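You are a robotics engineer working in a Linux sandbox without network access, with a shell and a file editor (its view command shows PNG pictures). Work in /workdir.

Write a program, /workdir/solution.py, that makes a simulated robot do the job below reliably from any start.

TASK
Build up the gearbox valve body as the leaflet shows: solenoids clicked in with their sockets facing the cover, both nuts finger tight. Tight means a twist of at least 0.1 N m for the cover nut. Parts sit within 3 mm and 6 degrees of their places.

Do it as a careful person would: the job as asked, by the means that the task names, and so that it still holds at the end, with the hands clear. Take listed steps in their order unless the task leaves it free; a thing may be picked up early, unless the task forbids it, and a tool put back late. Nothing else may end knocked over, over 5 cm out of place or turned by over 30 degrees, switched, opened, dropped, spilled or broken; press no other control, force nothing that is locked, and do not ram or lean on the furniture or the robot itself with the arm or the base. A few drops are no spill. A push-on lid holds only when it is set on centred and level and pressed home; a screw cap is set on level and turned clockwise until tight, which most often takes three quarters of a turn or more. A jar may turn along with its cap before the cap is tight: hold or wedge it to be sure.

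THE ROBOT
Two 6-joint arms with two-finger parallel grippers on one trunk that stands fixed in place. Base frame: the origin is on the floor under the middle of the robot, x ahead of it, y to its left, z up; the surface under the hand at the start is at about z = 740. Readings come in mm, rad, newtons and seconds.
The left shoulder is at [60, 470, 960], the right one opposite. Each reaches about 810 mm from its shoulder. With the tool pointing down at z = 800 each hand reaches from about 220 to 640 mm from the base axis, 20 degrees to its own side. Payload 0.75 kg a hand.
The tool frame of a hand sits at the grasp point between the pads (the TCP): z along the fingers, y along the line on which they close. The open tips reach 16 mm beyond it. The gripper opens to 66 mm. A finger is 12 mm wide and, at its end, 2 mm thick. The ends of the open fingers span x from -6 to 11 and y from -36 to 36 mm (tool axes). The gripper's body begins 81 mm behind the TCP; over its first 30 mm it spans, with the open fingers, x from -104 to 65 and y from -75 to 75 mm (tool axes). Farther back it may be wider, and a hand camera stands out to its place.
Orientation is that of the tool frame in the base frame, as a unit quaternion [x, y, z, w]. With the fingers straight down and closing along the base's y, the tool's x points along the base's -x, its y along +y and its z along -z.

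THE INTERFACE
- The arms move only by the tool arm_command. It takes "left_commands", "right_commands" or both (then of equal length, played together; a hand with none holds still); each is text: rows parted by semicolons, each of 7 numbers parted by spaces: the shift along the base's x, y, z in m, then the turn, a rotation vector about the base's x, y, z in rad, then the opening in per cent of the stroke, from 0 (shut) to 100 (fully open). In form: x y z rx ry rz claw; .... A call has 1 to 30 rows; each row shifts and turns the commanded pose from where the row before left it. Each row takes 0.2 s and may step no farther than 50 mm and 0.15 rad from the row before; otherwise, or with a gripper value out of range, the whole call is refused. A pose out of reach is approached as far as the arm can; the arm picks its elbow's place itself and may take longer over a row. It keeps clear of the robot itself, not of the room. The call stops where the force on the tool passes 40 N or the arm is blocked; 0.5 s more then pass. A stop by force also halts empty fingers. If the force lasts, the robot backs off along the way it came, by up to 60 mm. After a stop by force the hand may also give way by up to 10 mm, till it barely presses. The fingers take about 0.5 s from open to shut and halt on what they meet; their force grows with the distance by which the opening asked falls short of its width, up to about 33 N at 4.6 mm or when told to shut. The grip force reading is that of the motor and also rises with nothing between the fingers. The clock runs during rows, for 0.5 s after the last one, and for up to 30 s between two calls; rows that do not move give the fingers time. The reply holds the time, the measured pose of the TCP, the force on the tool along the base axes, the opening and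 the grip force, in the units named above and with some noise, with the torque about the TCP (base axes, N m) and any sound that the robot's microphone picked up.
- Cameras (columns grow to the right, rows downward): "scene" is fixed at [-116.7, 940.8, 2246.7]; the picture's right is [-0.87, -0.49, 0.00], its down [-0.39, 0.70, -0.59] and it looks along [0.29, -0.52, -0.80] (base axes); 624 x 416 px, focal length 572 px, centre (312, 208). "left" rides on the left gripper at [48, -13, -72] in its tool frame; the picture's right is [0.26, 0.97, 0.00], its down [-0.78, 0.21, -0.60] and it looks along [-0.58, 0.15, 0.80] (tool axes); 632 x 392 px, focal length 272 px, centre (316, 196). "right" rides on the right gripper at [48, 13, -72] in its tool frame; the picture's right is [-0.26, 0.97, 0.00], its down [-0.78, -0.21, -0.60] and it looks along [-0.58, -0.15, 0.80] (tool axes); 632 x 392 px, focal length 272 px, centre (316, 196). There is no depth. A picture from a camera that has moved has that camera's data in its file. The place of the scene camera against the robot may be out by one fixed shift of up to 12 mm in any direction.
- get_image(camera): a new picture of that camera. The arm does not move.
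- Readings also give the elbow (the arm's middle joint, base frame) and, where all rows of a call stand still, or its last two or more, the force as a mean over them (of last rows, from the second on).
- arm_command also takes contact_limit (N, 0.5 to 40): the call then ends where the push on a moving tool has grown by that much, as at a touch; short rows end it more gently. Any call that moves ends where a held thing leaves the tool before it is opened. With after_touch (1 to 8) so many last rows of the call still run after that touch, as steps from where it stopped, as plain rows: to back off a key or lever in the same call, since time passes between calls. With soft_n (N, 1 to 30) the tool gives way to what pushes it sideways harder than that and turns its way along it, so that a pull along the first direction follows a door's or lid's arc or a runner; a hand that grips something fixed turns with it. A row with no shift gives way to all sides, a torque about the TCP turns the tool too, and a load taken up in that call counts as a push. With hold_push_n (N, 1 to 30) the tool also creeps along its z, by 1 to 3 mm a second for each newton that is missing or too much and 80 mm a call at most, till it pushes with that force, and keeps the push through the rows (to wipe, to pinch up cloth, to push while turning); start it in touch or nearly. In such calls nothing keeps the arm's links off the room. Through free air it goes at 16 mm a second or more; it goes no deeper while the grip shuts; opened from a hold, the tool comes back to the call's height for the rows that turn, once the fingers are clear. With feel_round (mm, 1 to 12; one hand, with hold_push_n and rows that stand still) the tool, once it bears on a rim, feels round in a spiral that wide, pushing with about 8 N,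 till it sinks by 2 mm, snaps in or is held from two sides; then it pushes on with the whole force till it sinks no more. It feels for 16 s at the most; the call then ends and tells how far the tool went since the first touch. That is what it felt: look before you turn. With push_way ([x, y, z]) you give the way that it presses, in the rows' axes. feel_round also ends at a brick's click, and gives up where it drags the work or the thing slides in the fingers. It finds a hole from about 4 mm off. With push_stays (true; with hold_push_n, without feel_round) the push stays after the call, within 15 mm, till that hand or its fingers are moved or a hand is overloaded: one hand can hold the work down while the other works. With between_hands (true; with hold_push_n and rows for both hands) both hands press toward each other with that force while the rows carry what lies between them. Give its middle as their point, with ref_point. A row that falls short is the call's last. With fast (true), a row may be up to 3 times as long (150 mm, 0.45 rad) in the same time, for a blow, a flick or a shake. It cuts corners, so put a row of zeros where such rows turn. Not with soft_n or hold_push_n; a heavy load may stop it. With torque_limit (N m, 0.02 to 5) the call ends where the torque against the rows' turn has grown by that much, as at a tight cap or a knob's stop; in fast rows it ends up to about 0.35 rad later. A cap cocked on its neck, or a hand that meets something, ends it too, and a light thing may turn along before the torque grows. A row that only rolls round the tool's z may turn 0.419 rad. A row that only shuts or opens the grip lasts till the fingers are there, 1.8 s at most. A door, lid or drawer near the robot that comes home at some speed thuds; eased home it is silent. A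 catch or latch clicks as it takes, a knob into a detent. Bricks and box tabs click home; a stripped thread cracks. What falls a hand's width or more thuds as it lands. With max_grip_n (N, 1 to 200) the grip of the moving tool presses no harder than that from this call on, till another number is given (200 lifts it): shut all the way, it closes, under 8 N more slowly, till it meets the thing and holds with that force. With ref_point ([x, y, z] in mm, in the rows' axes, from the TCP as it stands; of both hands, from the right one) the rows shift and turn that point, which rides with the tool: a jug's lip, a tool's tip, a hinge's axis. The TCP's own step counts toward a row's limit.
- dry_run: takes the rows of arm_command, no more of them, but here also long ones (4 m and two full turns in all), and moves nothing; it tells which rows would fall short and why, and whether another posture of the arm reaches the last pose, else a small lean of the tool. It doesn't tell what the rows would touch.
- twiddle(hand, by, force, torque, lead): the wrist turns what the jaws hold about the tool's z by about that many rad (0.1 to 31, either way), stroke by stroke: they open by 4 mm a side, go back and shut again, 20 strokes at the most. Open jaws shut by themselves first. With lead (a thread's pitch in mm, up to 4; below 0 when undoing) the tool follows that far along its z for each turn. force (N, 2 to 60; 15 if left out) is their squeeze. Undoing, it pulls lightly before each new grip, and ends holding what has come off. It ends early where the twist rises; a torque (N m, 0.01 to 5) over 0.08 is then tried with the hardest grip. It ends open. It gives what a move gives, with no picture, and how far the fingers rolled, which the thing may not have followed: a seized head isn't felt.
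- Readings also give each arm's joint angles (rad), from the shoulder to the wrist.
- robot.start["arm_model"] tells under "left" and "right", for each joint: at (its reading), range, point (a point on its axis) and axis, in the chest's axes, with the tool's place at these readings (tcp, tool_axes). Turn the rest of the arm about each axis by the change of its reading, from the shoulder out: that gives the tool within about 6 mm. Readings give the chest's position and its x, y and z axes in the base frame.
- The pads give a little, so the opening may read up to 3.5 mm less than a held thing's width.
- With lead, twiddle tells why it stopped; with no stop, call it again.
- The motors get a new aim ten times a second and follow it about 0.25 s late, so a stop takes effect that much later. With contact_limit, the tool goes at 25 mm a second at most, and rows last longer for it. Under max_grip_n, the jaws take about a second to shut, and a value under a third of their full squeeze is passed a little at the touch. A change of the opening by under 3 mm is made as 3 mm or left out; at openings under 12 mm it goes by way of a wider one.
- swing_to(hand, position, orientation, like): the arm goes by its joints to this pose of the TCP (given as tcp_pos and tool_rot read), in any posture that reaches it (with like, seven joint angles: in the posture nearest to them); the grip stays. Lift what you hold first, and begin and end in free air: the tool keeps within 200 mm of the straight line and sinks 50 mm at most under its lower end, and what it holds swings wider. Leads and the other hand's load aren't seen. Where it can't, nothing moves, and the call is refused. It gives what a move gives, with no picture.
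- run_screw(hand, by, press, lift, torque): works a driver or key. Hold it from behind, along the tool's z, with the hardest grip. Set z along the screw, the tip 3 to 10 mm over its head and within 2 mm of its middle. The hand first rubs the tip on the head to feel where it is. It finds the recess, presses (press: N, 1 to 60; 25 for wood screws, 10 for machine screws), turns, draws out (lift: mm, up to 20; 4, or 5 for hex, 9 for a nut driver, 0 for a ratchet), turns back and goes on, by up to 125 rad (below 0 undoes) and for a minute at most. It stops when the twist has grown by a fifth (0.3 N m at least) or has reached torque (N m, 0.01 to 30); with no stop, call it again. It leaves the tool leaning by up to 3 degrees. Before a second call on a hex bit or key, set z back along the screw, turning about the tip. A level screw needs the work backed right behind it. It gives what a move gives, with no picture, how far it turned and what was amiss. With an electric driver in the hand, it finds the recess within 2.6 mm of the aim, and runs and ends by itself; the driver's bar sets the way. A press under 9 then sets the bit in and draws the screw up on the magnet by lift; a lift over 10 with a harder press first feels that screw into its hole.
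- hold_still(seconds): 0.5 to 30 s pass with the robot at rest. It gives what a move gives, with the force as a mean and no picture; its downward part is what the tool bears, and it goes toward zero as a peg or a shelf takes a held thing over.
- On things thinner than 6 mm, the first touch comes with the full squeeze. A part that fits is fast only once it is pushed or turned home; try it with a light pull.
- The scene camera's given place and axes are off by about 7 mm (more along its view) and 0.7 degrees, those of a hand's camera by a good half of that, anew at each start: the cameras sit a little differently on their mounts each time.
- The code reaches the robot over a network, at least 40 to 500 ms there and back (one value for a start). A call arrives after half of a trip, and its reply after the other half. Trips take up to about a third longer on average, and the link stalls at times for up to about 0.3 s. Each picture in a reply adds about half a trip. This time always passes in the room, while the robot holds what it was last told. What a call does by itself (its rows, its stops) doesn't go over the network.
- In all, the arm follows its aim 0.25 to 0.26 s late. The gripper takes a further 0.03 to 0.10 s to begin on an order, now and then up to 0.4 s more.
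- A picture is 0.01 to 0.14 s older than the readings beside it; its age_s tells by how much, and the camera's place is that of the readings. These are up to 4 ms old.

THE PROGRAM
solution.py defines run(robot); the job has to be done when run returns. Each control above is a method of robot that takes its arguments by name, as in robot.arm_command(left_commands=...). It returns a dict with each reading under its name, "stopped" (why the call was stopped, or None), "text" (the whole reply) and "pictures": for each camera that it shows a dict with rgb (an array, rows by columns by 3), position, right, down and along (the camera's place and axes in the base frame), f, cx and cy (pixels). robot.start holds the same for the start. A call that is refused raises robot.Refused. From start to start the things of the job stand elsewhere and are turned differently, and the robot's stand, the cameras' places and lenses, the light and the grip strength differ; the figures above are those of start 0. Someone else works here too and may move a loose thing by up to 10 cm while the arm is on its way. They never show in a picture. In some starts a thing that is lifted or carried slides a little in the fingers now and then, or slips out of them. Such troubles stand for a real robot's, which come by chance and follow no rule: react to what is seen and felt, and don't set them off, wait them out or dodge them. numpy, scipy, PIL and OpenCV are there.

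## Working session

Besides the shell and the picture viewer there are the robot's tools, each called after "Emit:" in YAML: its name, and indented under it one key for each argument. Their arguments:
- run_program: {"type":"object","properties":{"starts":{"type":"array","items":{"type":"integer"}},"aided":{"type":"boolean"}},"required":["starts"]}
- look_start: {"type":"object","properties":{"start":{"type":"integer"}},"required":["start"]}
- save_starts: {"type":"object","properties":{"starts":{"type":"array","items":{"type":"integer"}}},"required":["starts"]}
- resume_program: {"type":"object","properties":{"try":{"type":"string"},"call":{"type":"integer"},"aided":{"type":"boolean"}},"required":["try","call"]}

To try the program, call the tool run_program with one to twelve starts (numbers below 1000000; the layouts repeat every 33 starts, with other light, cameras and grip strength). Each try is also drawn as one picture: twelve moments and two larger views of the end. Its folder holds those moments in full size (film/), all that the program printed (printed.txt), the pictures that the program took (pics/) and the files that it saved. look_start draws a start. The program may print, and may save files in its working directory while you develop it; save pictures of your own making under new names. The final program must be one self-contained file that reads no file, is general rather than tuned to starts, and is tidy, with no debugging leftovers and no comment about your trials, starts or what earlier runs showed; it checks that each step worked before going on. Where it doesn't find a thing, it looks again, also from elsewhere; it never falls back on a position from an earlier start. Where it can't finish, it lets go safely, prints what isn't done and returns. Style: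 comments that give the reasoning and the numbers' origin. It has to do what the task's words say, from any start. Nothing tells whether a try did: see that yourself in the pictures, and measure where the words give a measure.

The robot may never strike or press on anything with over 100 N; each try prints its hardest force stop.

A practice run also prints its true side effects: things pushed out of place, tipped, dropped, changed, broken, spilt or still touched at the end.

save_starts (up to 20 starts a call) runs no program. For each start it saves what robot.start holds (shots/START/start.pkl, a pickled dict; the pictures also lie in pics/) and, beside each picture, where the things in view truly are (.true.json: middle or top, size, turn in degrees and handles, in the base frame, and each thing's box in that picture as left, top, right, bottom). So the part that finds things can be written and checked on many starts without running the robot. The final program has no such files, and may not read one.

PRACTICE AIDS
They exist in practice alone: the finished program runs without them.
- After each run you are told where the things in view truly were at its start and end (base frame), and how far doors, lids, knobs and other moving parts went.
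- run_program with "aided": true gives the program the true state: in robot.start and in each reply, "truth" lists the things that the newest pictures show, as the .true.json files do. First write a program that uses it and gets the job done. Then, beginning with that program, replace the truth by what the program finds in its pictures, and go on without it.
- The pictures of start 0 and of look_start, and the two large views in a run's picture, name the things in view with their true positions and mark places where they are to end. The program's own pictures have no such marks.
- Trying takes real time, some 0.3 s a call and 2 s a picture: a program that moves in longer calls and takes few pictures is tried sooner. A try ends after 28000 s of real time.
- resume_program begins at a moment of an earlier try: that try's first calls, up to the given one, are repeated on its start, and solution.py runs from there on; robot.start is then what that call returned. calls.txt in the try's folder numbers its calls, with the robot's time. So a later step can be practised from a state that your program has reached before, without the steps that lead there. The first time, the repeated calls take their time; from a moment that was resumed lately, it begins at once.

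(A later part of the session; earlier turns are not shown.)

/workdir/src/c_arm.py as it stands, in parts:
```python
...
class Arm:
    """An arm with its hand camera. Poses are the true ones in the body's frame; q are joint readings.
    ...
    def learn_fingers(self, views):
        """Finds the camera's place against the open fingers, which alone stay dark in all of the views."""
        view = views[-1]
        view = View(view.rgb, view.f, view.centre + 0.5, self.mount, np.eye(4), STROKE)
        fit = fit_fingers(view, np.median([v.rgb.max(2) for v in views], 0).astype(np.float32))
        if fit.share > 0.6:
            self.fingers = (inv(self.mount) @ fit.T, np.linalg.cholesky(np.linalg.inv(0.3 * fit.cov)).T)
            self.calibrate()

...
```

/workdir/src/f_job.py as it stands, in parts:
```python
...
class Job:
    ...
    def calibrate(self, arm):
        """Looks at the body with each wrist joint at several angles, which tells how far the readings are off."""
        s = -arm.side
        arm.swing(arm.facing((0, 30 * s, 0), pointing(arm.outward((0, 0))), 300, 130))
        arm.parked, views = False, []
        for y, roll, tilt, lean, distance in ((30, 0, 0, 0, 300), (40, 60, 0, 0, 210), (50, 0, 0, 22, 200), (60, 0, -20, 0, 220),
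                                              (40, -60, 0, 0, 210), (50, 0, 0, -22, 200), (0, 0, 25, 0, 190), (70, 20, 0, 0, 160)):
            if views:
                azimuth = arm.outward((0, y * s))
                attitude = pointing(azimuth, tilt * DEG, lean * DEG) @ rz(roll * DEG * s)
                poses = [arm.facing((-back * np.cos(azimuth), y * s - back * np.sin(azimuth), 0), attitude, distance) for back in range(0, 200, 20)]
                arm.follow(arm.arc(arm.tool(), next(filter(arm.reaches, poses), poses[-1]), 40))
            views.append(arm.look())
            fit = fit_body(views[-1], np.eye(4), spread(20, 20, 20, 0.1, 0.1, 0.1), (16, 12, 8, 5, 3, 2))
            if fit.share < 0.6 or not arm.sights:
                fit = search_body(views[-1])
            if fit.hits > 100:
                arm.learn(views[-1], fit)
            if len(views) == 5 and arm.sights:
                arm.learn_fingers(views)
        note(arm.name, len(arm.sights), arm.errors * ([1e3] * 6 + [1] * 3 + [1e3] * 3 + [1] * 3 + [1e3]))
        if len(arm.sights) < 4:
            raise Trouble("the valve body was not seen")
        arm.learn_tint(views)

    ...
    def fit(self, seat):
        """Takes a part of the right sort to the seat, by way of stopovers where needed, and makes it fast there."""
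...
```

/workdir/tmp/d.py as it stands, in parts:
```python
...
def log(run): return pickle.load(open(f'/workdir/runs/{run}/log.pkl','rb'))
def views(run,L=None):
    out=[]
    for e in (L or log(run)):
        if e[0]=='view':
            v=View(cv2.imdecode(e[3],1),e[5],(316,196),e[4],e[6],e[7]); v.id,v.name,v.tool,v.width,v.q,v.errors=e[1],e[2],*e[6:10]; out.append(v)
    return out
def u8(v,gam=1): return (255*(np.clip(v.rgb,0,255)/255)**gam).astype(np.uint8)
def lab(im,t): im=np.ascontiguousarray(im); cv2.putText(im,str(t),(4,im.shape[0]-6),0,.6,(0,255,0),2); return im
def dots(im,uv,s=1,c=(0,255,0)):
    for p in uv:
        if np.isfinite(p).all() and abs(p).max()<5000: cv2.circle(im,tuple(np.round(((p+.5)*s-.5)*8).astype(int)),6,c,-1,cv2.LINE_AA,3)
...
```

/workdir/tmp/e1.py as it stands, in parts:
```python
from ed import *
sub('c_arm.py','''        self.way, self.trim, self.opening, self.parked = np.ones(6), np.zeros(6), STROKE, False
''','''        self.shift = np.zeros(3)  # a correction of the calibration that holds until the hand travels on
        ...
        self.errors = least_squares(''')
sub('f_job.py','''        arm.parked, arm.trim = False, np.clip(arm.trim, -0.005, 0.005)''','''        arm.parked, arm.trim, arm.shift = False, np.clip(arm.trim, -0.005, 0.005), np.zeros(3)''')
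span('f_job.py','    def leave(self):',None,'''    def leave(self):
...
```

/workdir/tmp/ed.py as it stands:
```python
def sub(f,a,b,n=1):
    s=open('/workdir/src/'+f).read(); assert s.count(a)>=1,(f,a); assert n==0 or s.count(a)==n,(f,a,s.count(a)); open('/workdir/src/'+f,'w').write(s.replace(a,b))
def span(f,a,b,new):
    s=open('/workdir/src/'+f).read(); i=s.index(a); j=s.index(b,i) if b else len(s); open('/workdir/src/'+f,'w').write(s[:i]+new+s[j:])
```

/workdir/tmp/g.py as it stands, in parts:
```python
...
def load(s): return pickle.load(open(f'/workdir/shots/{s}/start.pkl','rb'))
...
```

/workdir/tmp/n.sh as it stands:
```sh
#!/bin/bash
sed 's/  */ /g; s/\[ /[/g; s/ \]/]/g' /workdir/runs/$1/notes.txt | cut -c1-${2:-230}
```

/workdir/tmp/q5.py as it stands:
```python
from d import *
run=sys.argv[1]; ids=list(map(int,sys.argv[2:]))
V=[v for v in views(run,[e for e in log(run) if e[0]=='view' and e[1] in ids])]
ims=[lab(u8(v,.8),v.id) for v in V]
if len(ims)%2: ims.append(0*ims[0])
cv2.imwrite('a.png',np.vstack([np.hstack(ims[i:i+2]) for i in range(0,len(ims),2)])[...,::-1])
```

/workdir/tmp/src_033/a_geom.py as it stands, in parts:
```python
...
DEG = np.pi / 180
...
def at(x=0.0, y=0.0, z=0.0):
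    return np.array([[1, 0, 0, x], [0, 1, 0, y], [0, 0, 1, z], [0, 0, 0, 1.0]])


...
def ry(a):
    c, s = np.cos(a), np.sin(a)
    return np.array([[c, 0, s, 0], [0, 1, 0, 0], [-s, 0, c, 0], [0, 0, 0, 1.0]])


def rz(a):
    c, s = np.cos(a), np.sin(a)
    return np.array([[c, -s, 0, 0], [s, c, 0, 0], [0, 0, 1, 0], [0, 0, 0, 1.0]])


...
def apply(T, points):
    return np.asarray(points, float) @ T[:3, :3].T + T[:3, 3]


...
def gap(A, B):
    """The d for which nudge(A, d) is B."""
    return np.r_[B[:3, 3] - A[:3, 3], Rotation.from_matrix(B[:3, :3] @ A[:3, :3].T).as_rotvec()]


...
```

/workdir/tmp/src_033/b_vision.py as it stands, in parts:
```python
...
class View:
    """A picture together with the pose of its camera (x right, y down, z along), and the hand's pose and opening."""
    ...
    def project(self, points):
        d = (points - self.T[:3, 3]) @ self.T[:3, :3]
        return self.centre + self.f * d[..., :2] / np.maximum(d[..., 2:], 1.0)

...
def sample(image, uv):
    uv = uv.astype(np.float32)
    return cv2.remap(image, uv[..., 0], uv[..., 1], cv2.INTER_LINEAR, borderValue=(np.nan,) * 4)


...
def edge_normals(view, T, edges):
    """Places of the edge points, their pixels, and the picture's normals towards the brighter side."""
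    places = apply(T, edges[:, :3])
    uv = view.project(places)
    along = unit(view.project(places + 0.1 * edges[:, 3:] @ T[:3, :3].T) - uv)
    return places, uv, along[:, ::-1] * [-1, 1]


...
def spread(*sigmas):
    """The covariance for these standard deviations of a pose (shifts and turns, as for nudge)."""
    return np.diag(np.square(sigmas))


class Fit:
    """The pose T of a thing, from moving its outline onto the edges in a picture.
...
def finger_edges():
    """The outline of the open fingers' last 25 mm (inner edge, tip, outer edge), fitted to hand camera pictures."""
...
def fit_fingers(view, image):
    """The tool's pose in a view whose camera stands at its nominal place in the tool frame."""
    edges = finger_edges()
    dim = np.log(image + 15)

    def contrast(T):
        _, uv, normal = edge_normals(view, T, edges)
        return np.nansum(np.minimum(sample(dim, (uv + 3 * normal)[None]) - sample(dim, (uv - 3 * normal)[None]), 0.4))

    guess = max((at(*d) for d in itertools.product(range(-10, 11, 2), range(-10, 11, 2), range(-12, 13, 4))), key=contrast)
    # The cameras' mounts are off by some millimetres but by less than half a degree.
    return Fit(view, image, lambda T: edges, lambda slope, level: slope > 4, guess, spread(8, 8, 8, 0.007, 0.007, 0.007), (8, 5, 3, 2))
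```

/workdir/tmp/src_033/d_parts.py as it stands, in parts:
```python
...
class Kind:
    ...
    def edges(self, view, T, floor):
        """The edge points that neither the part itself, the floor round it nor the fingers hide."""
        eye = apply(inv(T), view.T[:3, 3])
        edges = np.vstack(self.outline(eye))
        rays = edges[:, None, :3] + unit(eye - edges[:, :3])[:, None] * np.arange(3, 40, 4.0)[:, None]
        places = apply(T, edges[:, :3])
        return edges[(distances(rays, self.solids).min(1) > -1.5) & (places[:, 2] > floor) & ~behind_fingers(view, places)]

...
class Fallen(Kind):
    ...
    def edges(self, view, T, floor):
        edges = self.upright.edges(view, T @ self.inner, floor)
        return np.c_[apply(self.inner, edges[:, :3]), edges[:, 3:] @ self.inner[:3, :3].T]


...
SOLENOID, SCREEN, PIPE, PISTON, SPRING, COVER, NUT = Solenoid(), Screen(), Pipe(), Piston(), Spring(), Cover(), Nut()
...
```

View /workdir/runs/034_start55/film.png

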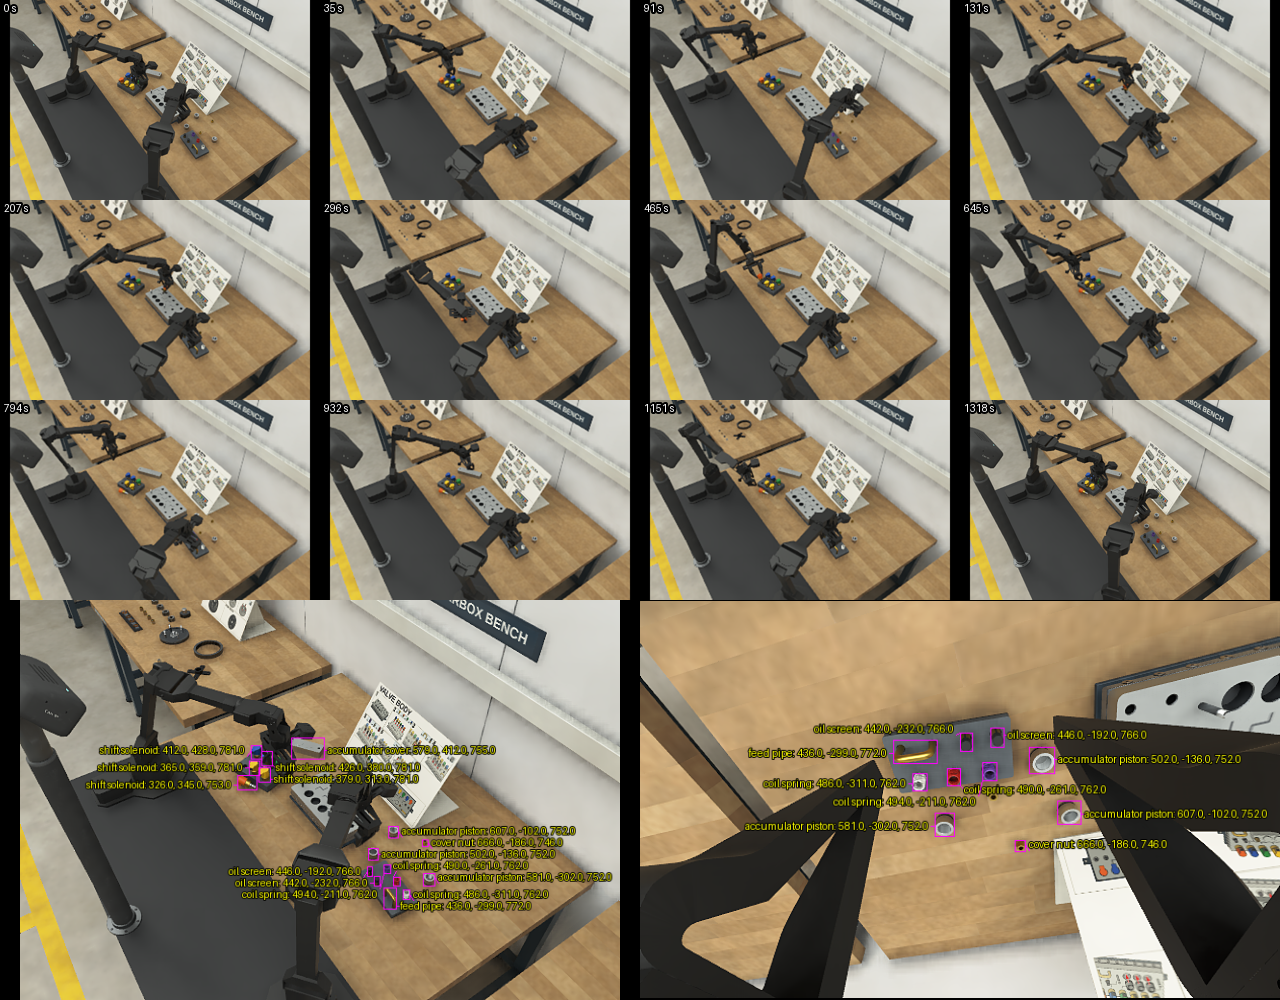

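```bash
cd /workdir/tmp; cat > q11.py <<'EOF'
from d import *
run='034_start55'; L=log(run); V=views(run,L); B={v.id:v for v in V}
H={e[1]:e for e in L if e[0]=='hold'}
ims=[]
for i in (71,75):
    v=B[i]; im=u8(v,.7); e=SOLENOID.edges(v,H[i][3],-1e9); dots(im,v.project(apply(H[i][3],e[:,:3]))); ims.append(lab(im,i))
v=B[62]; im=u8(v,.7); fe=finger_edges(); ims.append(lab(im,62))
vs=V[:5]; med=np.median([v.rgb.max(2) for v in vs],0).astype(np.float32)
v=V[6]; im=np.repeat((255*(med/255)**.5).astype(np.uint8)[...,None],3,2); dots(im,v.project(apply(v.tool,fe[:,:3]))); ims.append(im)
arm=Arm.__new__(Arm); mount=rz(-15*DEG)@at(51,0,-72.3)@ry(-36.7*DEG)@rz(np.pi/2)
f=fit_fingers(View(v.rgb,v.f,v.centre+.5,mount,np.eye(4),66),med); print(f.share,f.hits,gap(np.eye(4),f.T))
for v in V[:9]: print(v.id,(v.errors*([1e3]*6+[1]*3+[1e3]*3+[1]*3+[1e3])).round(1))
cv2.imwrite('a.png',np.vstack([np.hstack(ims[:2]),np.hstack(ims[2:])])[...,::-1])
EOF
OMP_NUM_THREADS=1 python3 q11.py
```

```text
0.7763157894736842 59 [ 3.04 -4.47 -9.85  0.01  0.   -0.01]
4 [0. 0. 0. 0. 0. 0. 0. 0. 0. 0. 0. 0. 0. 0. 0. 0.]
6 [  0.1   1.2   1.   -4.7   2.2 -42.7  -1.1  -0.9   0.1  -1.7   1.1   0.9  -0.1 -48.8  -0.1  -5.8]
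8 [  0.    6.1   0.2 -18.    7.7 -36.3  -1.1   3.1  -0.6   9.4 -10.6   0.2  -5.5 -53.3   0.4 -15.6]
10 [  0.    1.5  -8.7 -13.6  19.2 -50.6  -2.2   2.7  -0.1   7.6  -6.2   0.3  -2.9 -51.9  -4.3  -0.8]
12 [  0.    1.3  -9.3 -13.6  21.4 -50.8  -1.3   2.3   2.1   6.9  -6.8   0.3  -2.4 -53.   -2.3  -0.8]
14 [  1.2   1.   -9.  -12.7  19.4 -43.8  -1.4   4.9   5.8   6.1  -5.7  10.   -3.1 -53.7   1.3   3.5]
16 [  0.    7.6  -7.1 -11.9  10.3 -26.7  -2.5   5.7   9.4   6.1  -3.1  16.4  -5.6 -53.5   9.5  -7.8]
18 [  0.   -9.7  16.2 -12.2   3.5 -26.4  -2.4   5.6   8.8   6.1  -2.9  16.1  -4.1 -55.4   6.2  -8.6]
20 [  0.   -7.3  13.8 -12.5   3.9 -27.3  -2.3   5.6   8.6   6.7  -3.2  16.   -4.2 -55.    6.7  -7.5]
```

View /workdir/tmp/a.png

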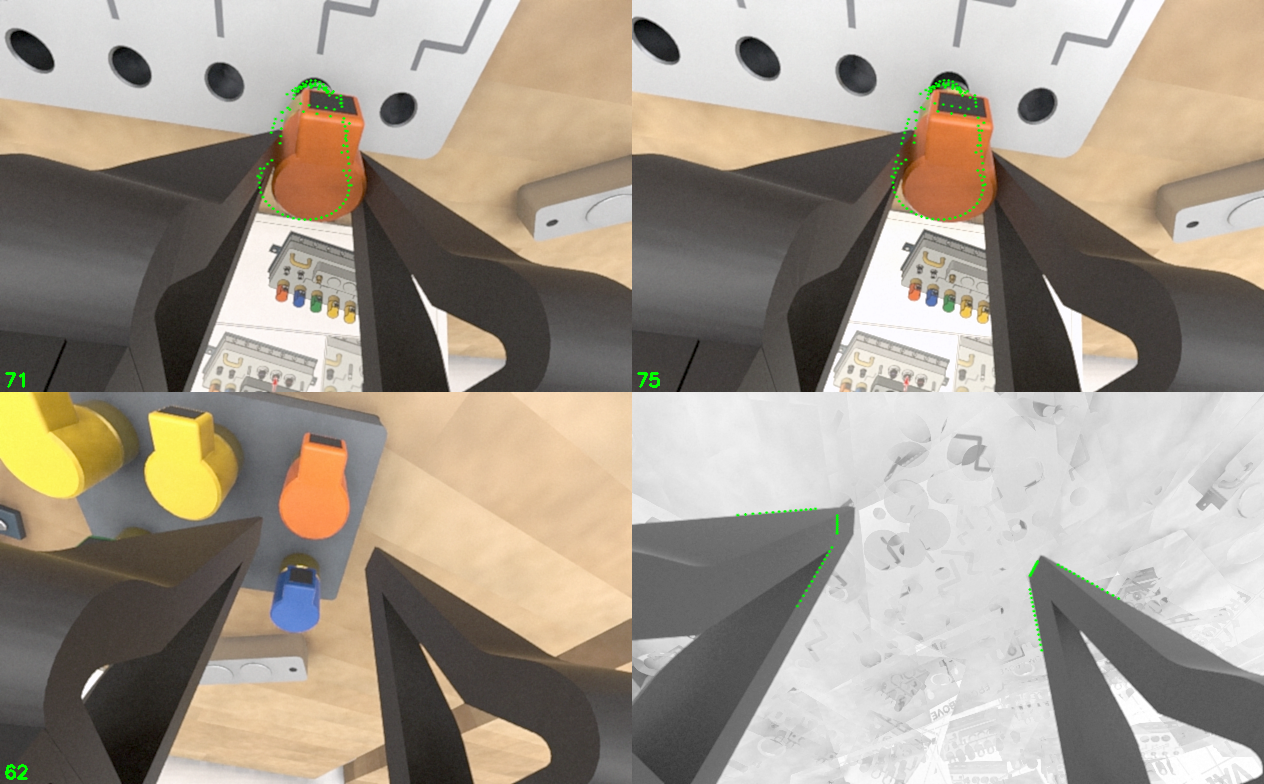

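```bash
cd /workdir/tmp; cat > q12.py <<'EOF'
from d import *
import os
out={}
for run in sorted(os.listdir('../runs')):
    if run[:3] not in ('029','030','031','032','033','034') or not os.path.exists(f'../runs/{run}/log.pkl'): continue
    Vs=[e for e in log(run) if e[0]=='view']
    for name in ('left','right'):
        V=views(run,[e for e in Vs if e[2]==name][:8])
        if len(V)==8 and V[0].id<80: out[int(run.split('start')[1]),name]=(V[0].f,np.array([v.rgb.max(2) for v in V]).astype(np.uint8))
pickle.dump(out,open('fing2.pkl','wb')); print(len(out))
EOF
OMP_NUM_THREADS=1 python3 q12.py; cat > q13.py <<'EOF'
from d import *
D=pickle.load(open('fing2.pkl','rb'))
def new(view,image):
    edges=finger_edges()
    image=np.clip(image,0.4*np.percentile(image,75),None).astype(np.float32)
    dim=np.log(image)
    def contrast(T):
        _,uv,normal=edge_normals(view,T,edges)
        return np.nansum(np.minimum(sample(dim,(uv+3*normal)[None])-sample(dim,(uv-3*normal)[None]),0.4))
    gs=sorted((at(*d) for d in itertools.product(range(-10,11,2),range(-10,11,2),range(-12,13,4))),key=contrast)[-6:]
    fs=[Fit(view,image,lambda T:edges,lambda s,l:s>4,g,spread(8,8,8,.007,.007,.007),(8,5,3,2)) for g in gs]
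    return max(fs,key=lambda f:f.hits),fs
rows=[]
for (s,name),(f,ims) in D.items():
    mount=rz((-15 if name=='left' else 15)*DEG)@at(51,0,-72.3)@ry(-36.7*DEG)@rz(np.pi/2)
    v=View(np.zeros((392,632,3)),f,(316,196),mount,np.eye(4),66); med=np.median(ims[:5],0).astype(np.float32)
    a=fit_fingers(v,med); b,fs=new(v,med)
    e=finger_edges(); _,uv,n=edge_normals(v,b.T,e); ins=sample(med,(uv-3*n)[None])[0]; outs=sample(med,(uv+3*n)[None])[0]; p=np.percentile(med,75)
    d=gap(a.T,b.T)[:3]; rows.append(np.r_[a.share,b.share,d,b.T[:3,3],np.percentile(ins,90)/p,np.percentile(outs,10)/p])
    if a.share<.93 or b.share<.93 or abs(d).max()>.5: print(s,name,round(a.share,2),round(b.share,2),d,b.T[:3,3],[x.hits for x in fs],rows[-1][-2:])
rows=np.array(rows); print(np.percentile(rows,[0,5,50,95,100],axis=0))
EOF
OMP_NUM_THREADS=1 python3 q13.py
```

```text
98
55 left 0.78 1.0 [-2.38  3.34  7.79] [ 0.66 -1.12 -2.06] [76, 76, 76, 76, 76, 76] [0.29 0.88]
[[ 0.78  0.96 -2.38 -0.02  0.03 -9.53 -7.19 -9.76  0.26  0.54]
 [ 0.99  0.97 -0.09 -0.01  0.07 -6.02 -4.37 -6.56  0.27  0.61]
 [ 1.    1.   -0.05  0.    0.28  0.09 -0.18 -1.2   0.29  0.86]
 [ 1.    1.   -0.02  0.02  0.42  5.99  4.61  6.84  0.32  0.92]
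 [ 1.    1.   -0.01  3.34  7.79  7.66  6.85 10.64  0.34  0.95]]
```

```bash
cd /workdir/tmp; cat > e2.py <<'EOF'
from ed import *
sub('b_vision.py','''    edges = finger_edges()
    dim = np.log(image + 15)
''','''    edges = finger_edges()
    # The fingers have a third of the bench's brightness at most; cutting that off keeps their facets from passing for edges.
    dim = np.log(np.maximum(image, 0.4 * np.percentile(image, 75) + 1)).astype(np.float32)
''')
sub('c_arm.py','''        if fit.share > 0.6:
            self.fingers''','''        if fit.share > 0.88:
            self.fingers''')
sub('f_job.py','''            if len(views) == 5 and arm.sights:''','''            if len(views) >= 5 and arm.sights and not arm.fingers:''')
EOF
python3 e2.py; OMP_NUM_THREADS=1 python3 q13.py; cd ..; tmp/n.sh 034_start63 200 | awk '/^cover/{c++} c>=1' | grep -v '^ *\(open\|shut\|slide\|press\)' | head -75
```

```text
[[ 0.97  0.96 -0.12 -0.02  0.03 -9.53 -7.19 -9.76  0.26  0.54]
 [ 0.99  0.97 -0.09 -0.01  0.07 -6.02 -4.37 -6.56  0.27  0.61]
 [ 1.    1.   -0.05  0.    0.28  0.09 -0.18 -1.2   0.29  0.86]
 [ 1.    1.   -0.02  0.02  0.41  5.99  4.61  6.84  0.32  0.92]
 [ 1.    1.   -0.01  0.02  0.5   7.66  6.85 10.64  0.34  0.95]]
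cover grey left stop [92.29 287.46] [90. 20. 18. -60.] 24.63 0.0 0.0 call 714 
 pick 717 165 0.86 0.86 [1.31 1.79 1.49 0.04 -0.07 -0.03]
 at [0.94 0.19 -0.05 -0.39 -0.57 0.04]
 width 49.3 [1.84 0.02 1.35 -0.51 -0.79 0.15]
 at [1.13 0.32 0.29 -0.16 -0.84 0.05]
 width 49.3 [0.87 -0.46 0.14 -0.48 -0.82 0.01]
 at [0.37 -0.48 0.04 -0.49 -0.64 0.14]
 width 49.3 [1.28 -0.26 0.58 -0.64 -0.85 -0.1]
ASTRAY the fingers closed at 49 mm
search left [('cov', 'gre', 0, 1.7, 196, 218, -52, 174, True)] 0
cover grey left stop [92.13 287.53] [90. 30. 18. -60.] 23.45 0.0 0.0 call 740 
 pick 742 167 0.87 0.87 [2.44 1.62 1.38 0.04 -0.05 0.04]
 at [-0.32 -0.24 -0.7 -0.67 -0.15 0.78]
 width 49.3 [-2.19 0.6 -2.38 -0.63 0.3 0.58]
 at [-0.61 0.87 -0.37 0.12 -0.4 -0.06]
 width 49.3 [-0.49 -0.42 -0.83 -0.03 -0.51 -0.4]
 at [0.21 0.42 -0.45 -0.1 -0.53 0.11]
 width 49.3 [-1.3 0.34 -1.44 0.18 -0.42 -0.65]
ASTRAY the fingers closed at 49 mm
search left [('cov', 'gre', 0, 1.73, 196, 219, -52, 175, True)] 0
cover grey left stop [91.62 287.81] [90. 30. 18. -30.] 21.28 0.0 0.0 call 762 
 pick 764 134 0.81 0.81 [1.93 1.37 1.73 -0.06 0.02 0.05]
 at [0.16 -0.67 -0.61 -0.21 -0.97 -0.19]
 width 49.7 [1.12 0.02 -1.14 -0.11 -0.88 0.13]
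 at [0.63 0.58 1.34 -0.31 0.01 0.22]
 width 47.6 [3.55 -0.96 6.71 -0.18 -1. -0.1]
 at [0.51 -0.31 -0.42 -0.21 -0.6 0.2]
 width 49.3 [2.05 -0.2 1.96 -0.16 -0.79 0.41]
ASTRAY the fingers closed at 49 mm
search left [('cov', 'gre', 0, 1.7, 197, 218, -52, 177, True)] 0
cover grey left stop [93.16 287.19] [90. 40. 18. -60.] 22.25 0.0 0.0 call 794 
 pick 796 159 0.83 0.83 [2.56 1.02 1.38 0.01 -0.03 0.15]
 at [0.75 0.2 -0.56 -0.09 -0.69 0.]
 width 50.0 [0.85 -1.59 0.04 -0.16 -0.76 0.02]
 at [-0.81 -0.52 -1.35 -0.44 0.11 0.52]
 width 47.6 [1.08 1.84 0.62 0.17 -0.63 -0.08]
 dragged [2.95 -0.34 1.04 -0.3 -0.35 0.72] 45.8 [6.5 -0.6 -3.2]
cover grey left [-34.2 35.1] [90. 15. 0. 0.] 1.73 0.0 180.0 call 810 
 pick 812 17 0.11 0.0 [2.15 -2.38 1.21 -0.02 -0.01 -12.27]
 pick 812 46 0.34 0.31 [13.34 -3.59 0.55 -0.01 -0. 17.34]
 pick 812 117 0.84 0.77 [14.76 -6.09 3.58 0.05 0.01 17.35]
 at [-0.22 0.61 -1.24 -0.06 -0.37 -0.16]
 width 43.8 [-0.2 0.42 -1.22 -0.22 -0.37 0.]
 body 32 0.2 [1.03 0.62 -0.21 0.13 0.02 0.06]
 hold 823 118 0.78 [0.95 0.05 1.23 0.03 -0.2 -0.15] 116 0.77 [1.53 0.07 1.21 0.01 -0.43 -0.09]
 over 0 [-0.89 0.53 -3.43 -0.07 -0.16 0.01] 574.3
 inside [0.3 1.58 -8.22 -0.38 -0.33 0.12] [1. -0.8 -1.7]
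 hold 833 118 0.78 [-0.08 0.01 0.13 0.02 0.18 0.12] 117 0.77 [-0.08 0.01 0.15 0.02 0.17 0.12]
 foot [0.47 1.38 -8.33] -8.22
 down [0.81 1.21 0.16 -0.41 -0.45 0.21] [1.2 0.3 1.6]
 body 110 0.8 [0.89 -0.01 -0.44 0.02 -0.05 -0.06]
 misfit 843 115 0.83 [0.83] [0.77 0.28 0.03 0.08 -0.02 0.38] 0.27
nut brass right stop [-165. 120.] [0. 20. 0. 0.] 18.42 105.0 60.0 call 843 
 pick 846 49 0.96 0.96 [2.12 0.19 0.39 0. 0. -1.85]
 at [0.15 -0.82 0.07 0.06 -0.2 -0.08]
 width 11.9 [-0.47 0.28 -0.04 0.31 -0.07 -0.04]
 hold 856 38 0.78 [-2.17 -0.03 -0.97 -0.01 0.14 0.2] 45 0.94 [-3.37 -0.25 0.78 -0.01 -0.54 0.87]
 set down [0.03 0.47 1.26 0.48 -0.25 0.23]
nut brass left [-34.2 113.1] [0. 0. 0. 0.] 0.01 -120.0 -45.0 call 862 
 pick 866 47 0.92 0.92 [1.71 3.78 -0.58 -0.01 -0.02 -9.96]
 at [-0.21 -0.6 -0.17 -0.42 -0.53 0.1]
 width 11.9 [-0.6 -0.72 -0.55 -0.45 -0.37 -0.15]
 body 38 0.51 [0.13 0.6 0.29 0. -0.01 0.04]
 hold 874 42 0.88 [0.21 0.08 -0.12 0. -0.13 0.04] 44 0.92 [0.77 0.03 -0.97 0.01 0.05 0.15]
 over 0 [-0.3 0.4 -0.11 -0.07 -0.3 -0.04] 554.56
 on [0.48 0.36 -1.09] -0.06 [1.3 -1. 12.9] [0.17, 0.18, 0.04] 11.9
 forth [1.67 -0.53 -1.48] -2.62 [-1.2 1.3 2.] [0.07, 0.05, 0.02] 11.9
 pull [0.43 -0.35 0.31] -2.62 [10.4 -8.4 -21.3] [-0.13, -0.2, 0.01] 11.9
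 #928 t=1538.0 arm_command stopped in row 24 (left hand): the torque grew by the amount asked; the commanded pose is now the measured one ['stopped in row 24 (left hand): the torque grew by the amount
 tight? -1.39 [0.18, 0.11, 0.33] 12.6 11.9
 body 104 0.94 [-0.13 0.75 -0.17 -0.02 0.01 -0.04]
 misfit 933 41 0.98 [0.98] [0.08 0.45 -1.02 -0.02 -0.02 7.51] 1.26
search right [('nut', 'bra', 0, 1.66, 31, -219, -34, 17, True), ('nut', 'bra', 1, 0.92, 46, -219, -52, 0, False), ('nut', 'bra', 2, 0.88, -53, -121, 0, -147, False), ('nut', 'bra', 2, 0.84, -30, -111,
nut brass right [-34.2 -42.9] [0. 0. 0. 0.] 0.48 0.0 45.0 call 948 
 pick 950 18 0.43 0.0 [6.28 0.2 -0.04 0. 0.01 -5.84]
```

```bash
cd /workdir; tmp/n.sh 034_start63 330 | grep '^search' | head -4;  tmp/n.sh 034_start63 250 | awk '/call 948/{c++} c>=1' | grep -v '^ *\(open\|shut\|slide\|press\|at \|#\)' | cut -c1-170 | head -70; cd tmp; python3 q5.py 034_start63 950 $(python3 -c "
from d import *
print(*[e[1] for e in log('034_start63') if e[0]=='view' and 933<e[1]<1000][1:8:3])")
```

```text
search left [('sol', 'blu', 0, 1.43, True), ('cov', 'gre', 0, 1.21, True), ('sol', 'blu', 0, 1.02, True), ('sol', 'ora', 0, 0.96, True), ('sol', 'yel', 0, 0.94, True), ('sol', 'yel', 0, 0.5, True), ('sol', 'gre', 0, 0.47, True), ('sol', 'blu', 0, 0.24, False)] 0
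search right [('pis', 'gre', 0, 1.71, True), ('nut', 'bra', 0, 1.7, True), ('pis', 'gre', 0, 1.6, True), ('pis', 'gre', 0, 1.12, True), ('nut', 'bra', 0, 1.09, True), ('spr', 'whi', 0, 0.94, True), ('scr', 'bla', 0, 0.68, True), ('scr', 'bla', 0, 0.63, True), ('spr', 'red', 0, 0.63, True), ('spr', 'pur', 0, 0.55, True), ('pip', 
search right [('pis', 'gre', 0, 3.5, True), ('nut', 'bra', 0, 3.39, True), ('pis', 'gre', 0, 2.48, True), ('nut', 'bra', 0, 2.15, True), ('scr', 'bla', 0, 1.91, True), ('spr', 'whi', 0, 1.83, True), ('pis', 'gre', 0, 1.68, True), ('spr', 'red', 0, 1.52, True), ('scr', 'bla', 0, 1.47, True), ('spr', 'pur', 0, 1.06, True), ('pip',
search right [('pip', 'bra', 0, 0.51, -180, -320, -34, 170, False), ('pip', 'bra', 0, 0.27, -26, -30, 0, 118, False), ('pip', 'bra', 0, 0.26, 306, -133, -34, 106, False)] 1
nut brass right [-34.2 -42.9] [0. 0. 0. 0.] 0.48 0.0 45.0 call 948 
 pick 950 18 0.43 0.0 [6.28 0.2 -0.04 0. 0.01 -5.84]
 pick 950 23 0.47 0.39 [3.99 -0.62 0.55 -0. 0. 0.09]
 pick 950 18 0.43 -0.03 [6.54 0.21 -0.65 -0. 0.01 -2.96]
 pick 950 20 0.41 0.3 [5.53 -0.42 -0.05 0. 0. 4.09]
 pick 950 18 0.43 -0.07 [7.05 0.08 -0.81 0. 0.01 5.38]
 pick 950 22 0.45 0.3 [4.29 -0.8 -0.02 -0. 0. 0.01]
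ASTRAY it is no longer where it was
 body 121 0.95 [0.09 -0.12 0.6 0.06 0.02 -0.]
 misfit 952 25 0.6 [0.21 0.24 0.23] [0.07 -0.49 -4.18 -0.06 0.78 17.12] 1.88
 body 14 0.7 [-0.59 0.76 0.26 -0.06 0.01 -0.08]
 misfit 954 29 0.57 [0.49 0.53 0.57] [5.53 -0.75 2.15 0.69 2.74 -41.83] 2.07
nut brass right [-34.2 -42.9] [0. 0. 0. 0.] 0.49 60.0 45.0 call 954 
 pick 956 26 0.51 0.51 [3.3 -1.63 -0.41 0.01 -0.02 4.03]
 pick 956 21 0.43 0.35 [1.09 -2.42 -0.27 -0. 0. 5.17]
 pick 956 22 0.43 0.4 [2.46 -1.3 -0.29 0.03 -0.01 -4.55]
 pick 956 25 0.51 0.4 [1.04 -2.44 -0.36 0. -0. -4.63]
 pick 956 26 0.51 0.44 [3.42 -1.97 -0.61 0.01 -0.03 -4.68]
 pick 956 18 0.37 -0.15 [2.05 -2.09 -0.27 -0. 0. 7.87]
 width 0.0 [0.52 -0.16 -0.93 -0.07 0.18 -0.16]
 width 0.0 [-0.21 0.74 -0.95 0.25 0.3 -0.16]
 width 0.0 [-1.8 0.03 -0.44 0.18 0.51 -0.16]
ASTRAY the fingers closed at 0 mm
 body 125 0.98 [0.02 -0.28 0.44 0.02 0.05 0.04]
 misfit 977 26 0.62 [0.25 0.22 0.23] [0.03 -0.23 -3.97 -0.03 0.06 -8.77] 1.48
 body 13 0.65 [0.22 0.58 0.45 -0.07 0.04 -0.01]
 misfit 979 26 0.51 [0.51 0.51 0.] [0.33 -0.82 -0.64 -0.03 0.69 -2.25] 1.38
nut brass right [-34.2 -42.9] [0. 0. 0. 0.] 0.67 0.0 45.0 call 979 
 pick 981 20 0.49 0.49 [0.28 8. -1.09 0. 0.01 4.23]
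 pick 981 25 0.54 0.46 [-0.65 7.48 -0.7 0. 0. 7.81]
 pick 981 23 0.47 0.44 [1.01 7.38 -0.51 -0.01 -0.02 4.52]
 pick 981 22 0.47 0.36 [-0.86 7.76 -0.37 0. 0. -7.34]
 pick 981 23 0.46 0.39 [0.68 7.72 -0.82 0. -0.03 -1.54]
 pick 981 27 0.59 0.44 [-0.85 7.68 -0.34 0. 0. 9.69]
 width 0.0 [0.62 1.01 0.46 0.31 -0.18 0.21]
 width 0.0 [1.33 0.31 0.07 0.19 -0.17 -0.15]
 width 0.0 [0.74 0.31 1.18 0.06 -0.26 0.32]
ASTRAY the fingers closed at 0 mm
 body 126 0.97 [-0.32 -0.46 0.29 -0.01 0.04 -0.01]
 misfit 1004 25 0.6 [0.2 0.23 0.24] [1.02 0.23 -8.41 -0.43 0.52 -12.38] 3.29
 body 2 0.1 [-0.09 0. -0.07 0.01 0. -0.01]
 misfit 1006 29 0.69 [0.52 0.69 0.] [0.2 -0.2 -1.62 0.91 1.49 -18.89] 1.8
nut brass right [-34.2 -42.9] [0. 0. 0. 0.] 0.72 120.0 45.0 call 1006 
 pick 1008 18 0.43 0.0 [1.85 -6.39 -0.7 0. 0. 1.41]
 pick 1008 16 0.33 -0.08 [2.05 -6.13 -0.48 -0. -0. -0.]
 pick 1008 18 0.43 -0.03 [3.2 -9.97 -1.49 -0.01 0.01 0.3]
 pick 1008 24 0.49 0.38 [3.05 -10.97 -0.66 -0.01 0. -6.81]
 pick 1008 15 0.36 -0.07 [4. -9.57 0.18 0.01 -0. 6.41]
 pick 1008 25 0.51 0.36 [3.02 -10.98 -0.56 -0.01 0. -7.67]
ASTRAY it is no longer where it was
 body 127 0.97 [0.02 -0.1 0.34 0.03 0.02 0.04]
 misfit 1010 28 0.67 [0.25 0.27 0.26] [0.16 -0.3 -5.36 -0.11 0.86 -36.1] 1.78
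 body 62 0.94 [0.2 -0.24 0.71 -0.02 0. 0.04]
 misfit 1012 17 0.4 [0.14 0.13 0.34] [2.66 -4.41 -3.38 -0.16 0.2 -22.14] 3.36
search right [('nut', 'bra', 1, 1.12, 39, -219, -34, 0, True), ('nut', 'bra', 1, 0.9, 46, -219, -52, 0, False), ('nut', 'bra', 2, 0.71, 31, -218, -34, -110, False), ('nut
nut brass right stop [-161.8 -125.54] [40. 300. -40. 100. 0. 1.] 15.08 0.0 0.0 call 1020 turnover
 pick 1022 10 0.14 0.0 [2.46 -4.26 -1.37 0.01 0.01 0.94]
 pick 1022 10 0.24 -0.08 [2.54 -6.08 -1.56 0. 0. -0.07]
 pick 1022 18 0.24 -0.03 [6.23 -12.02 -0.77 0.01 -0. 0.61]
 pick 1022 9 0.21 -0.11 [2.5 -9.62 -0.46 -0. 0. -0.47]
 pick 1022 22 0.3 0.15 [3.59 -18.93 0.13 0.01 -0.01 -1.65]
 pick 1022 18 0.43 -0.15 [4.41 -17.98 -0.34 -0. 0. 15.92]
ASTRAY it is no longer where it was
 body 129 0.85 [0.02 0.55 0.34 0.03 0.16 0.09]
 misfit 1024 29 0.35 [0.03 0.14 0.] [-0.25 0.2 30.02 -4.74 -0.2 -9.01] 0.5
search right [('nut', 'bra', 1, 0.84, 46, -220, -52, 0, False), ('nut', 'bra', 1, 0.63, 39, -219, -34, 0, True), ('nut', 'bra', 0, 0.57, 46, -219, -52, 26, False), ('nut'
nut brass right stop [-161.8 -125.54] [40. 300. -40. 100. 0. 1.] 15.24 0.0 0.0 call 1032 turnover
 pick 1035 14 0.17 0.0 [-4.02 5.44 2.88 0.01 -0. 0.18]
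 pick 1035 12 0.23 -0.08 [-4.09 5.51 2.78 0. -0. -2.18]
 pick 1035 21 0.28 0.1 [11.14 -11.55 -0.76 0. -0.02 -2.08]
```

View /workdir/tmp/a.png

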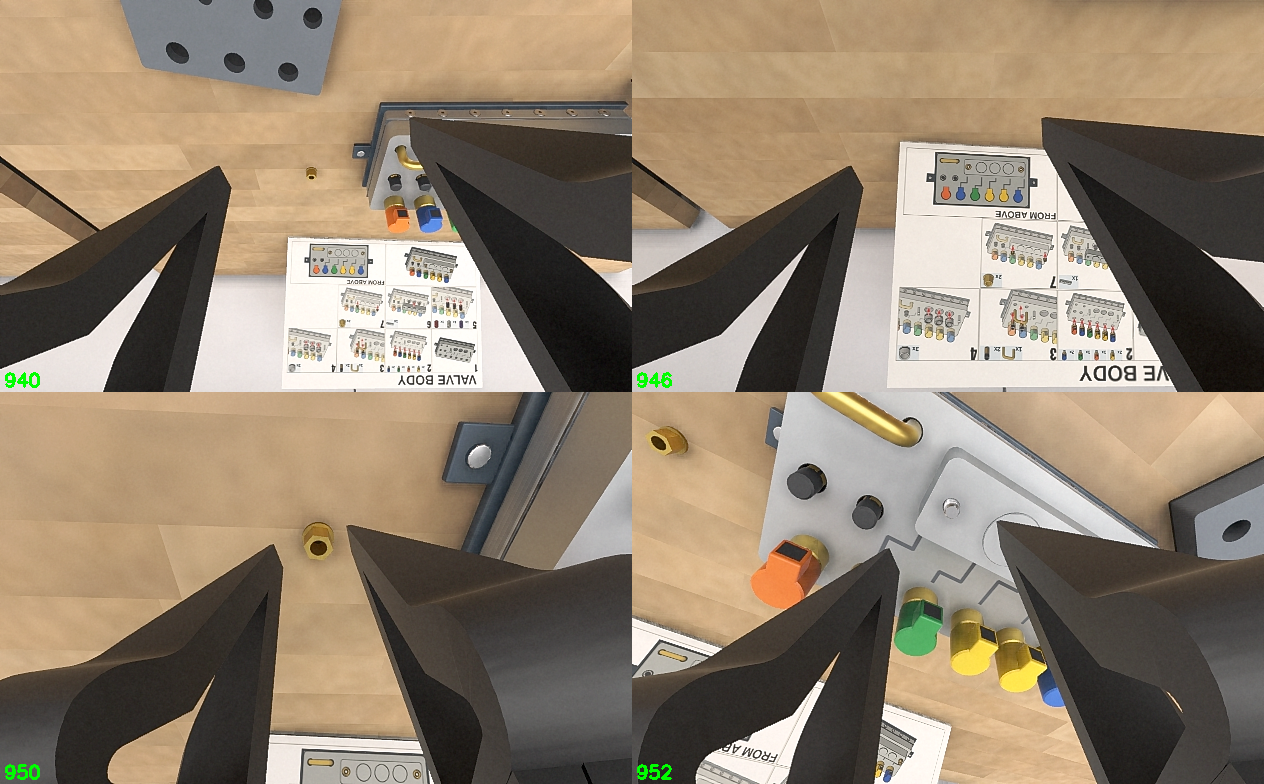

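```bash
cd /workdir; ls; wc -l src/*; cat src/a_geom.py
```

```text
pics
runs
shots
solution.py
src
start0
tmp
    88 src/a_geom.py
   190 src/b_vision.py
   317 src/c_arm.py
   351 src/d_parts.py
   264 src/e_plan.py
   546 src/f_job.py
    41 src/x1.py
    44 src/x2.py
    58 src/x3.py
    53 src/x4.py
    20 src/x5.py
    12 src/x6.py
    17 src/x7.py
    21 src/x8.py
     6 src/x9.py
    36 src/xa.py
    35 src/xb.py
    54 src/xc.py
    18 src/xd.py
     9 src/xq.py
     5 src/xr.py
    40 src/xs.py
    35 src/z_dev.py
  2260 total
import collections
import contextlib
import copy
import functools
import itertools

import cv2
import numpy as np
from scipy.optimize import least_squares
from scipy.spatial.transform import Rotation

DEG = np.pi / 180
TABLE = -52.0  # the body's top lies 52 mm over the bench


class Trouble(Exception):
    """A step could not be done."""


# ---------------------------------------------------------------- poses (4 x 4 matrices)

def at(x=0.0, y=0.0, z=0.0):
    return np.array([[1, 0, 0, x], [0, 1, 0, y], [0, 0, 1, z], [0, 0, 0, 1.0]])


def rx(a):
    c, s = np.cos(a), np.sin(a)
    return np.array([[1, 0, 0, 0], [0, c, -s, 0], [0, s, c, 0], [0, 0, 0, 1.0]])


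def ry(a):
    c, s = np.cos(a), np.sin(a)
    return np.array([[c, 0, s, 0], [0, 1, 0, 0], [-s, 0, c, 0], [0, 0, 0, 1.0]])


def rz(a):
    c, s = np.cos(a), np.sin(a)
    return np.array([[c, -s, 0, 0], [s, c, 0, 0], [0, 0, 1, 0], [0, 0, 0, 1.0]])


def pose(R, p):
    T = np.eye(4)
    T[:3, :3], T[:3, 3] = R, p
    return T


def inv(T):
    return pose(T[:3, :3].T, -T[:3, :3].T @ T[:3, 3])


def apply(T, points):
    return np.asarray(points, float) @ T[:3, :3].T + T[:3, 3]


def nudge(T, d):
    """T shifted by d[:3] and turned about its own origin by the rotation vector d[3:]."""
    return pose(cv2.Rodrigues(np.array(d[3:], float))[0] @ T[:3, :3], T[:3, 3] + d[:3])


def gap(A, B):
    """The d for which nudge(A, d) is B."""
    return np.r_[B[:3, 3] - A[:3, 3], Rotation.from_matrix(B[:3, :3] @ A[:3, :3].T).as_rotvec()]


def heading(T):
    return np.arctan2(T[1, 0], T[0, 0])


def unit(v):
    return v / (np.linalg.norm(v, axis=-1, keepdims=True) + 1e-12)


def pointing(azimuth, tilt=0.0, lean=0.0):
    """Fingers down, tipped by tilt towards the azimuth (about the closing line), then by lean to its left."""
    return rz(azimuth) @ ry(np.pi - tilt) @ rx(-lean)


# ---------------------------------------------------------------- the valve body
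# Measured by bundle adjustment on hand camera pictures. Rows are x, y; the radii are those of the chamfers' rims.

SOLENOID_HOLES = [(49.9, 105.0 - 42 * i) for i in range(6)]
BORES = [(-34.2, 75.1 - 40 * i) for i in range(3)]
SCREEN_HOLES = [(0.8, -80.0), (0.8, -115.0)]
PIPE_HOLES = [(-49.2, -76.0), (-49.2, -120.0)]
STUDS, STUD_TOP = [(-34.2, 113.1), (-34.2, -42.9)], 36.5
HOLES = np.array([(*c, r) for cs, r in ((SOLENOID_HOLES, 8.95), (BORES, 16.05), (SCREEN_HOLES, 8.05), (PIPE_HOLES, 6.12))
                  for c in cs])
BODY_X, BODY_Y = (-69.3, 74.8), 135.15
```

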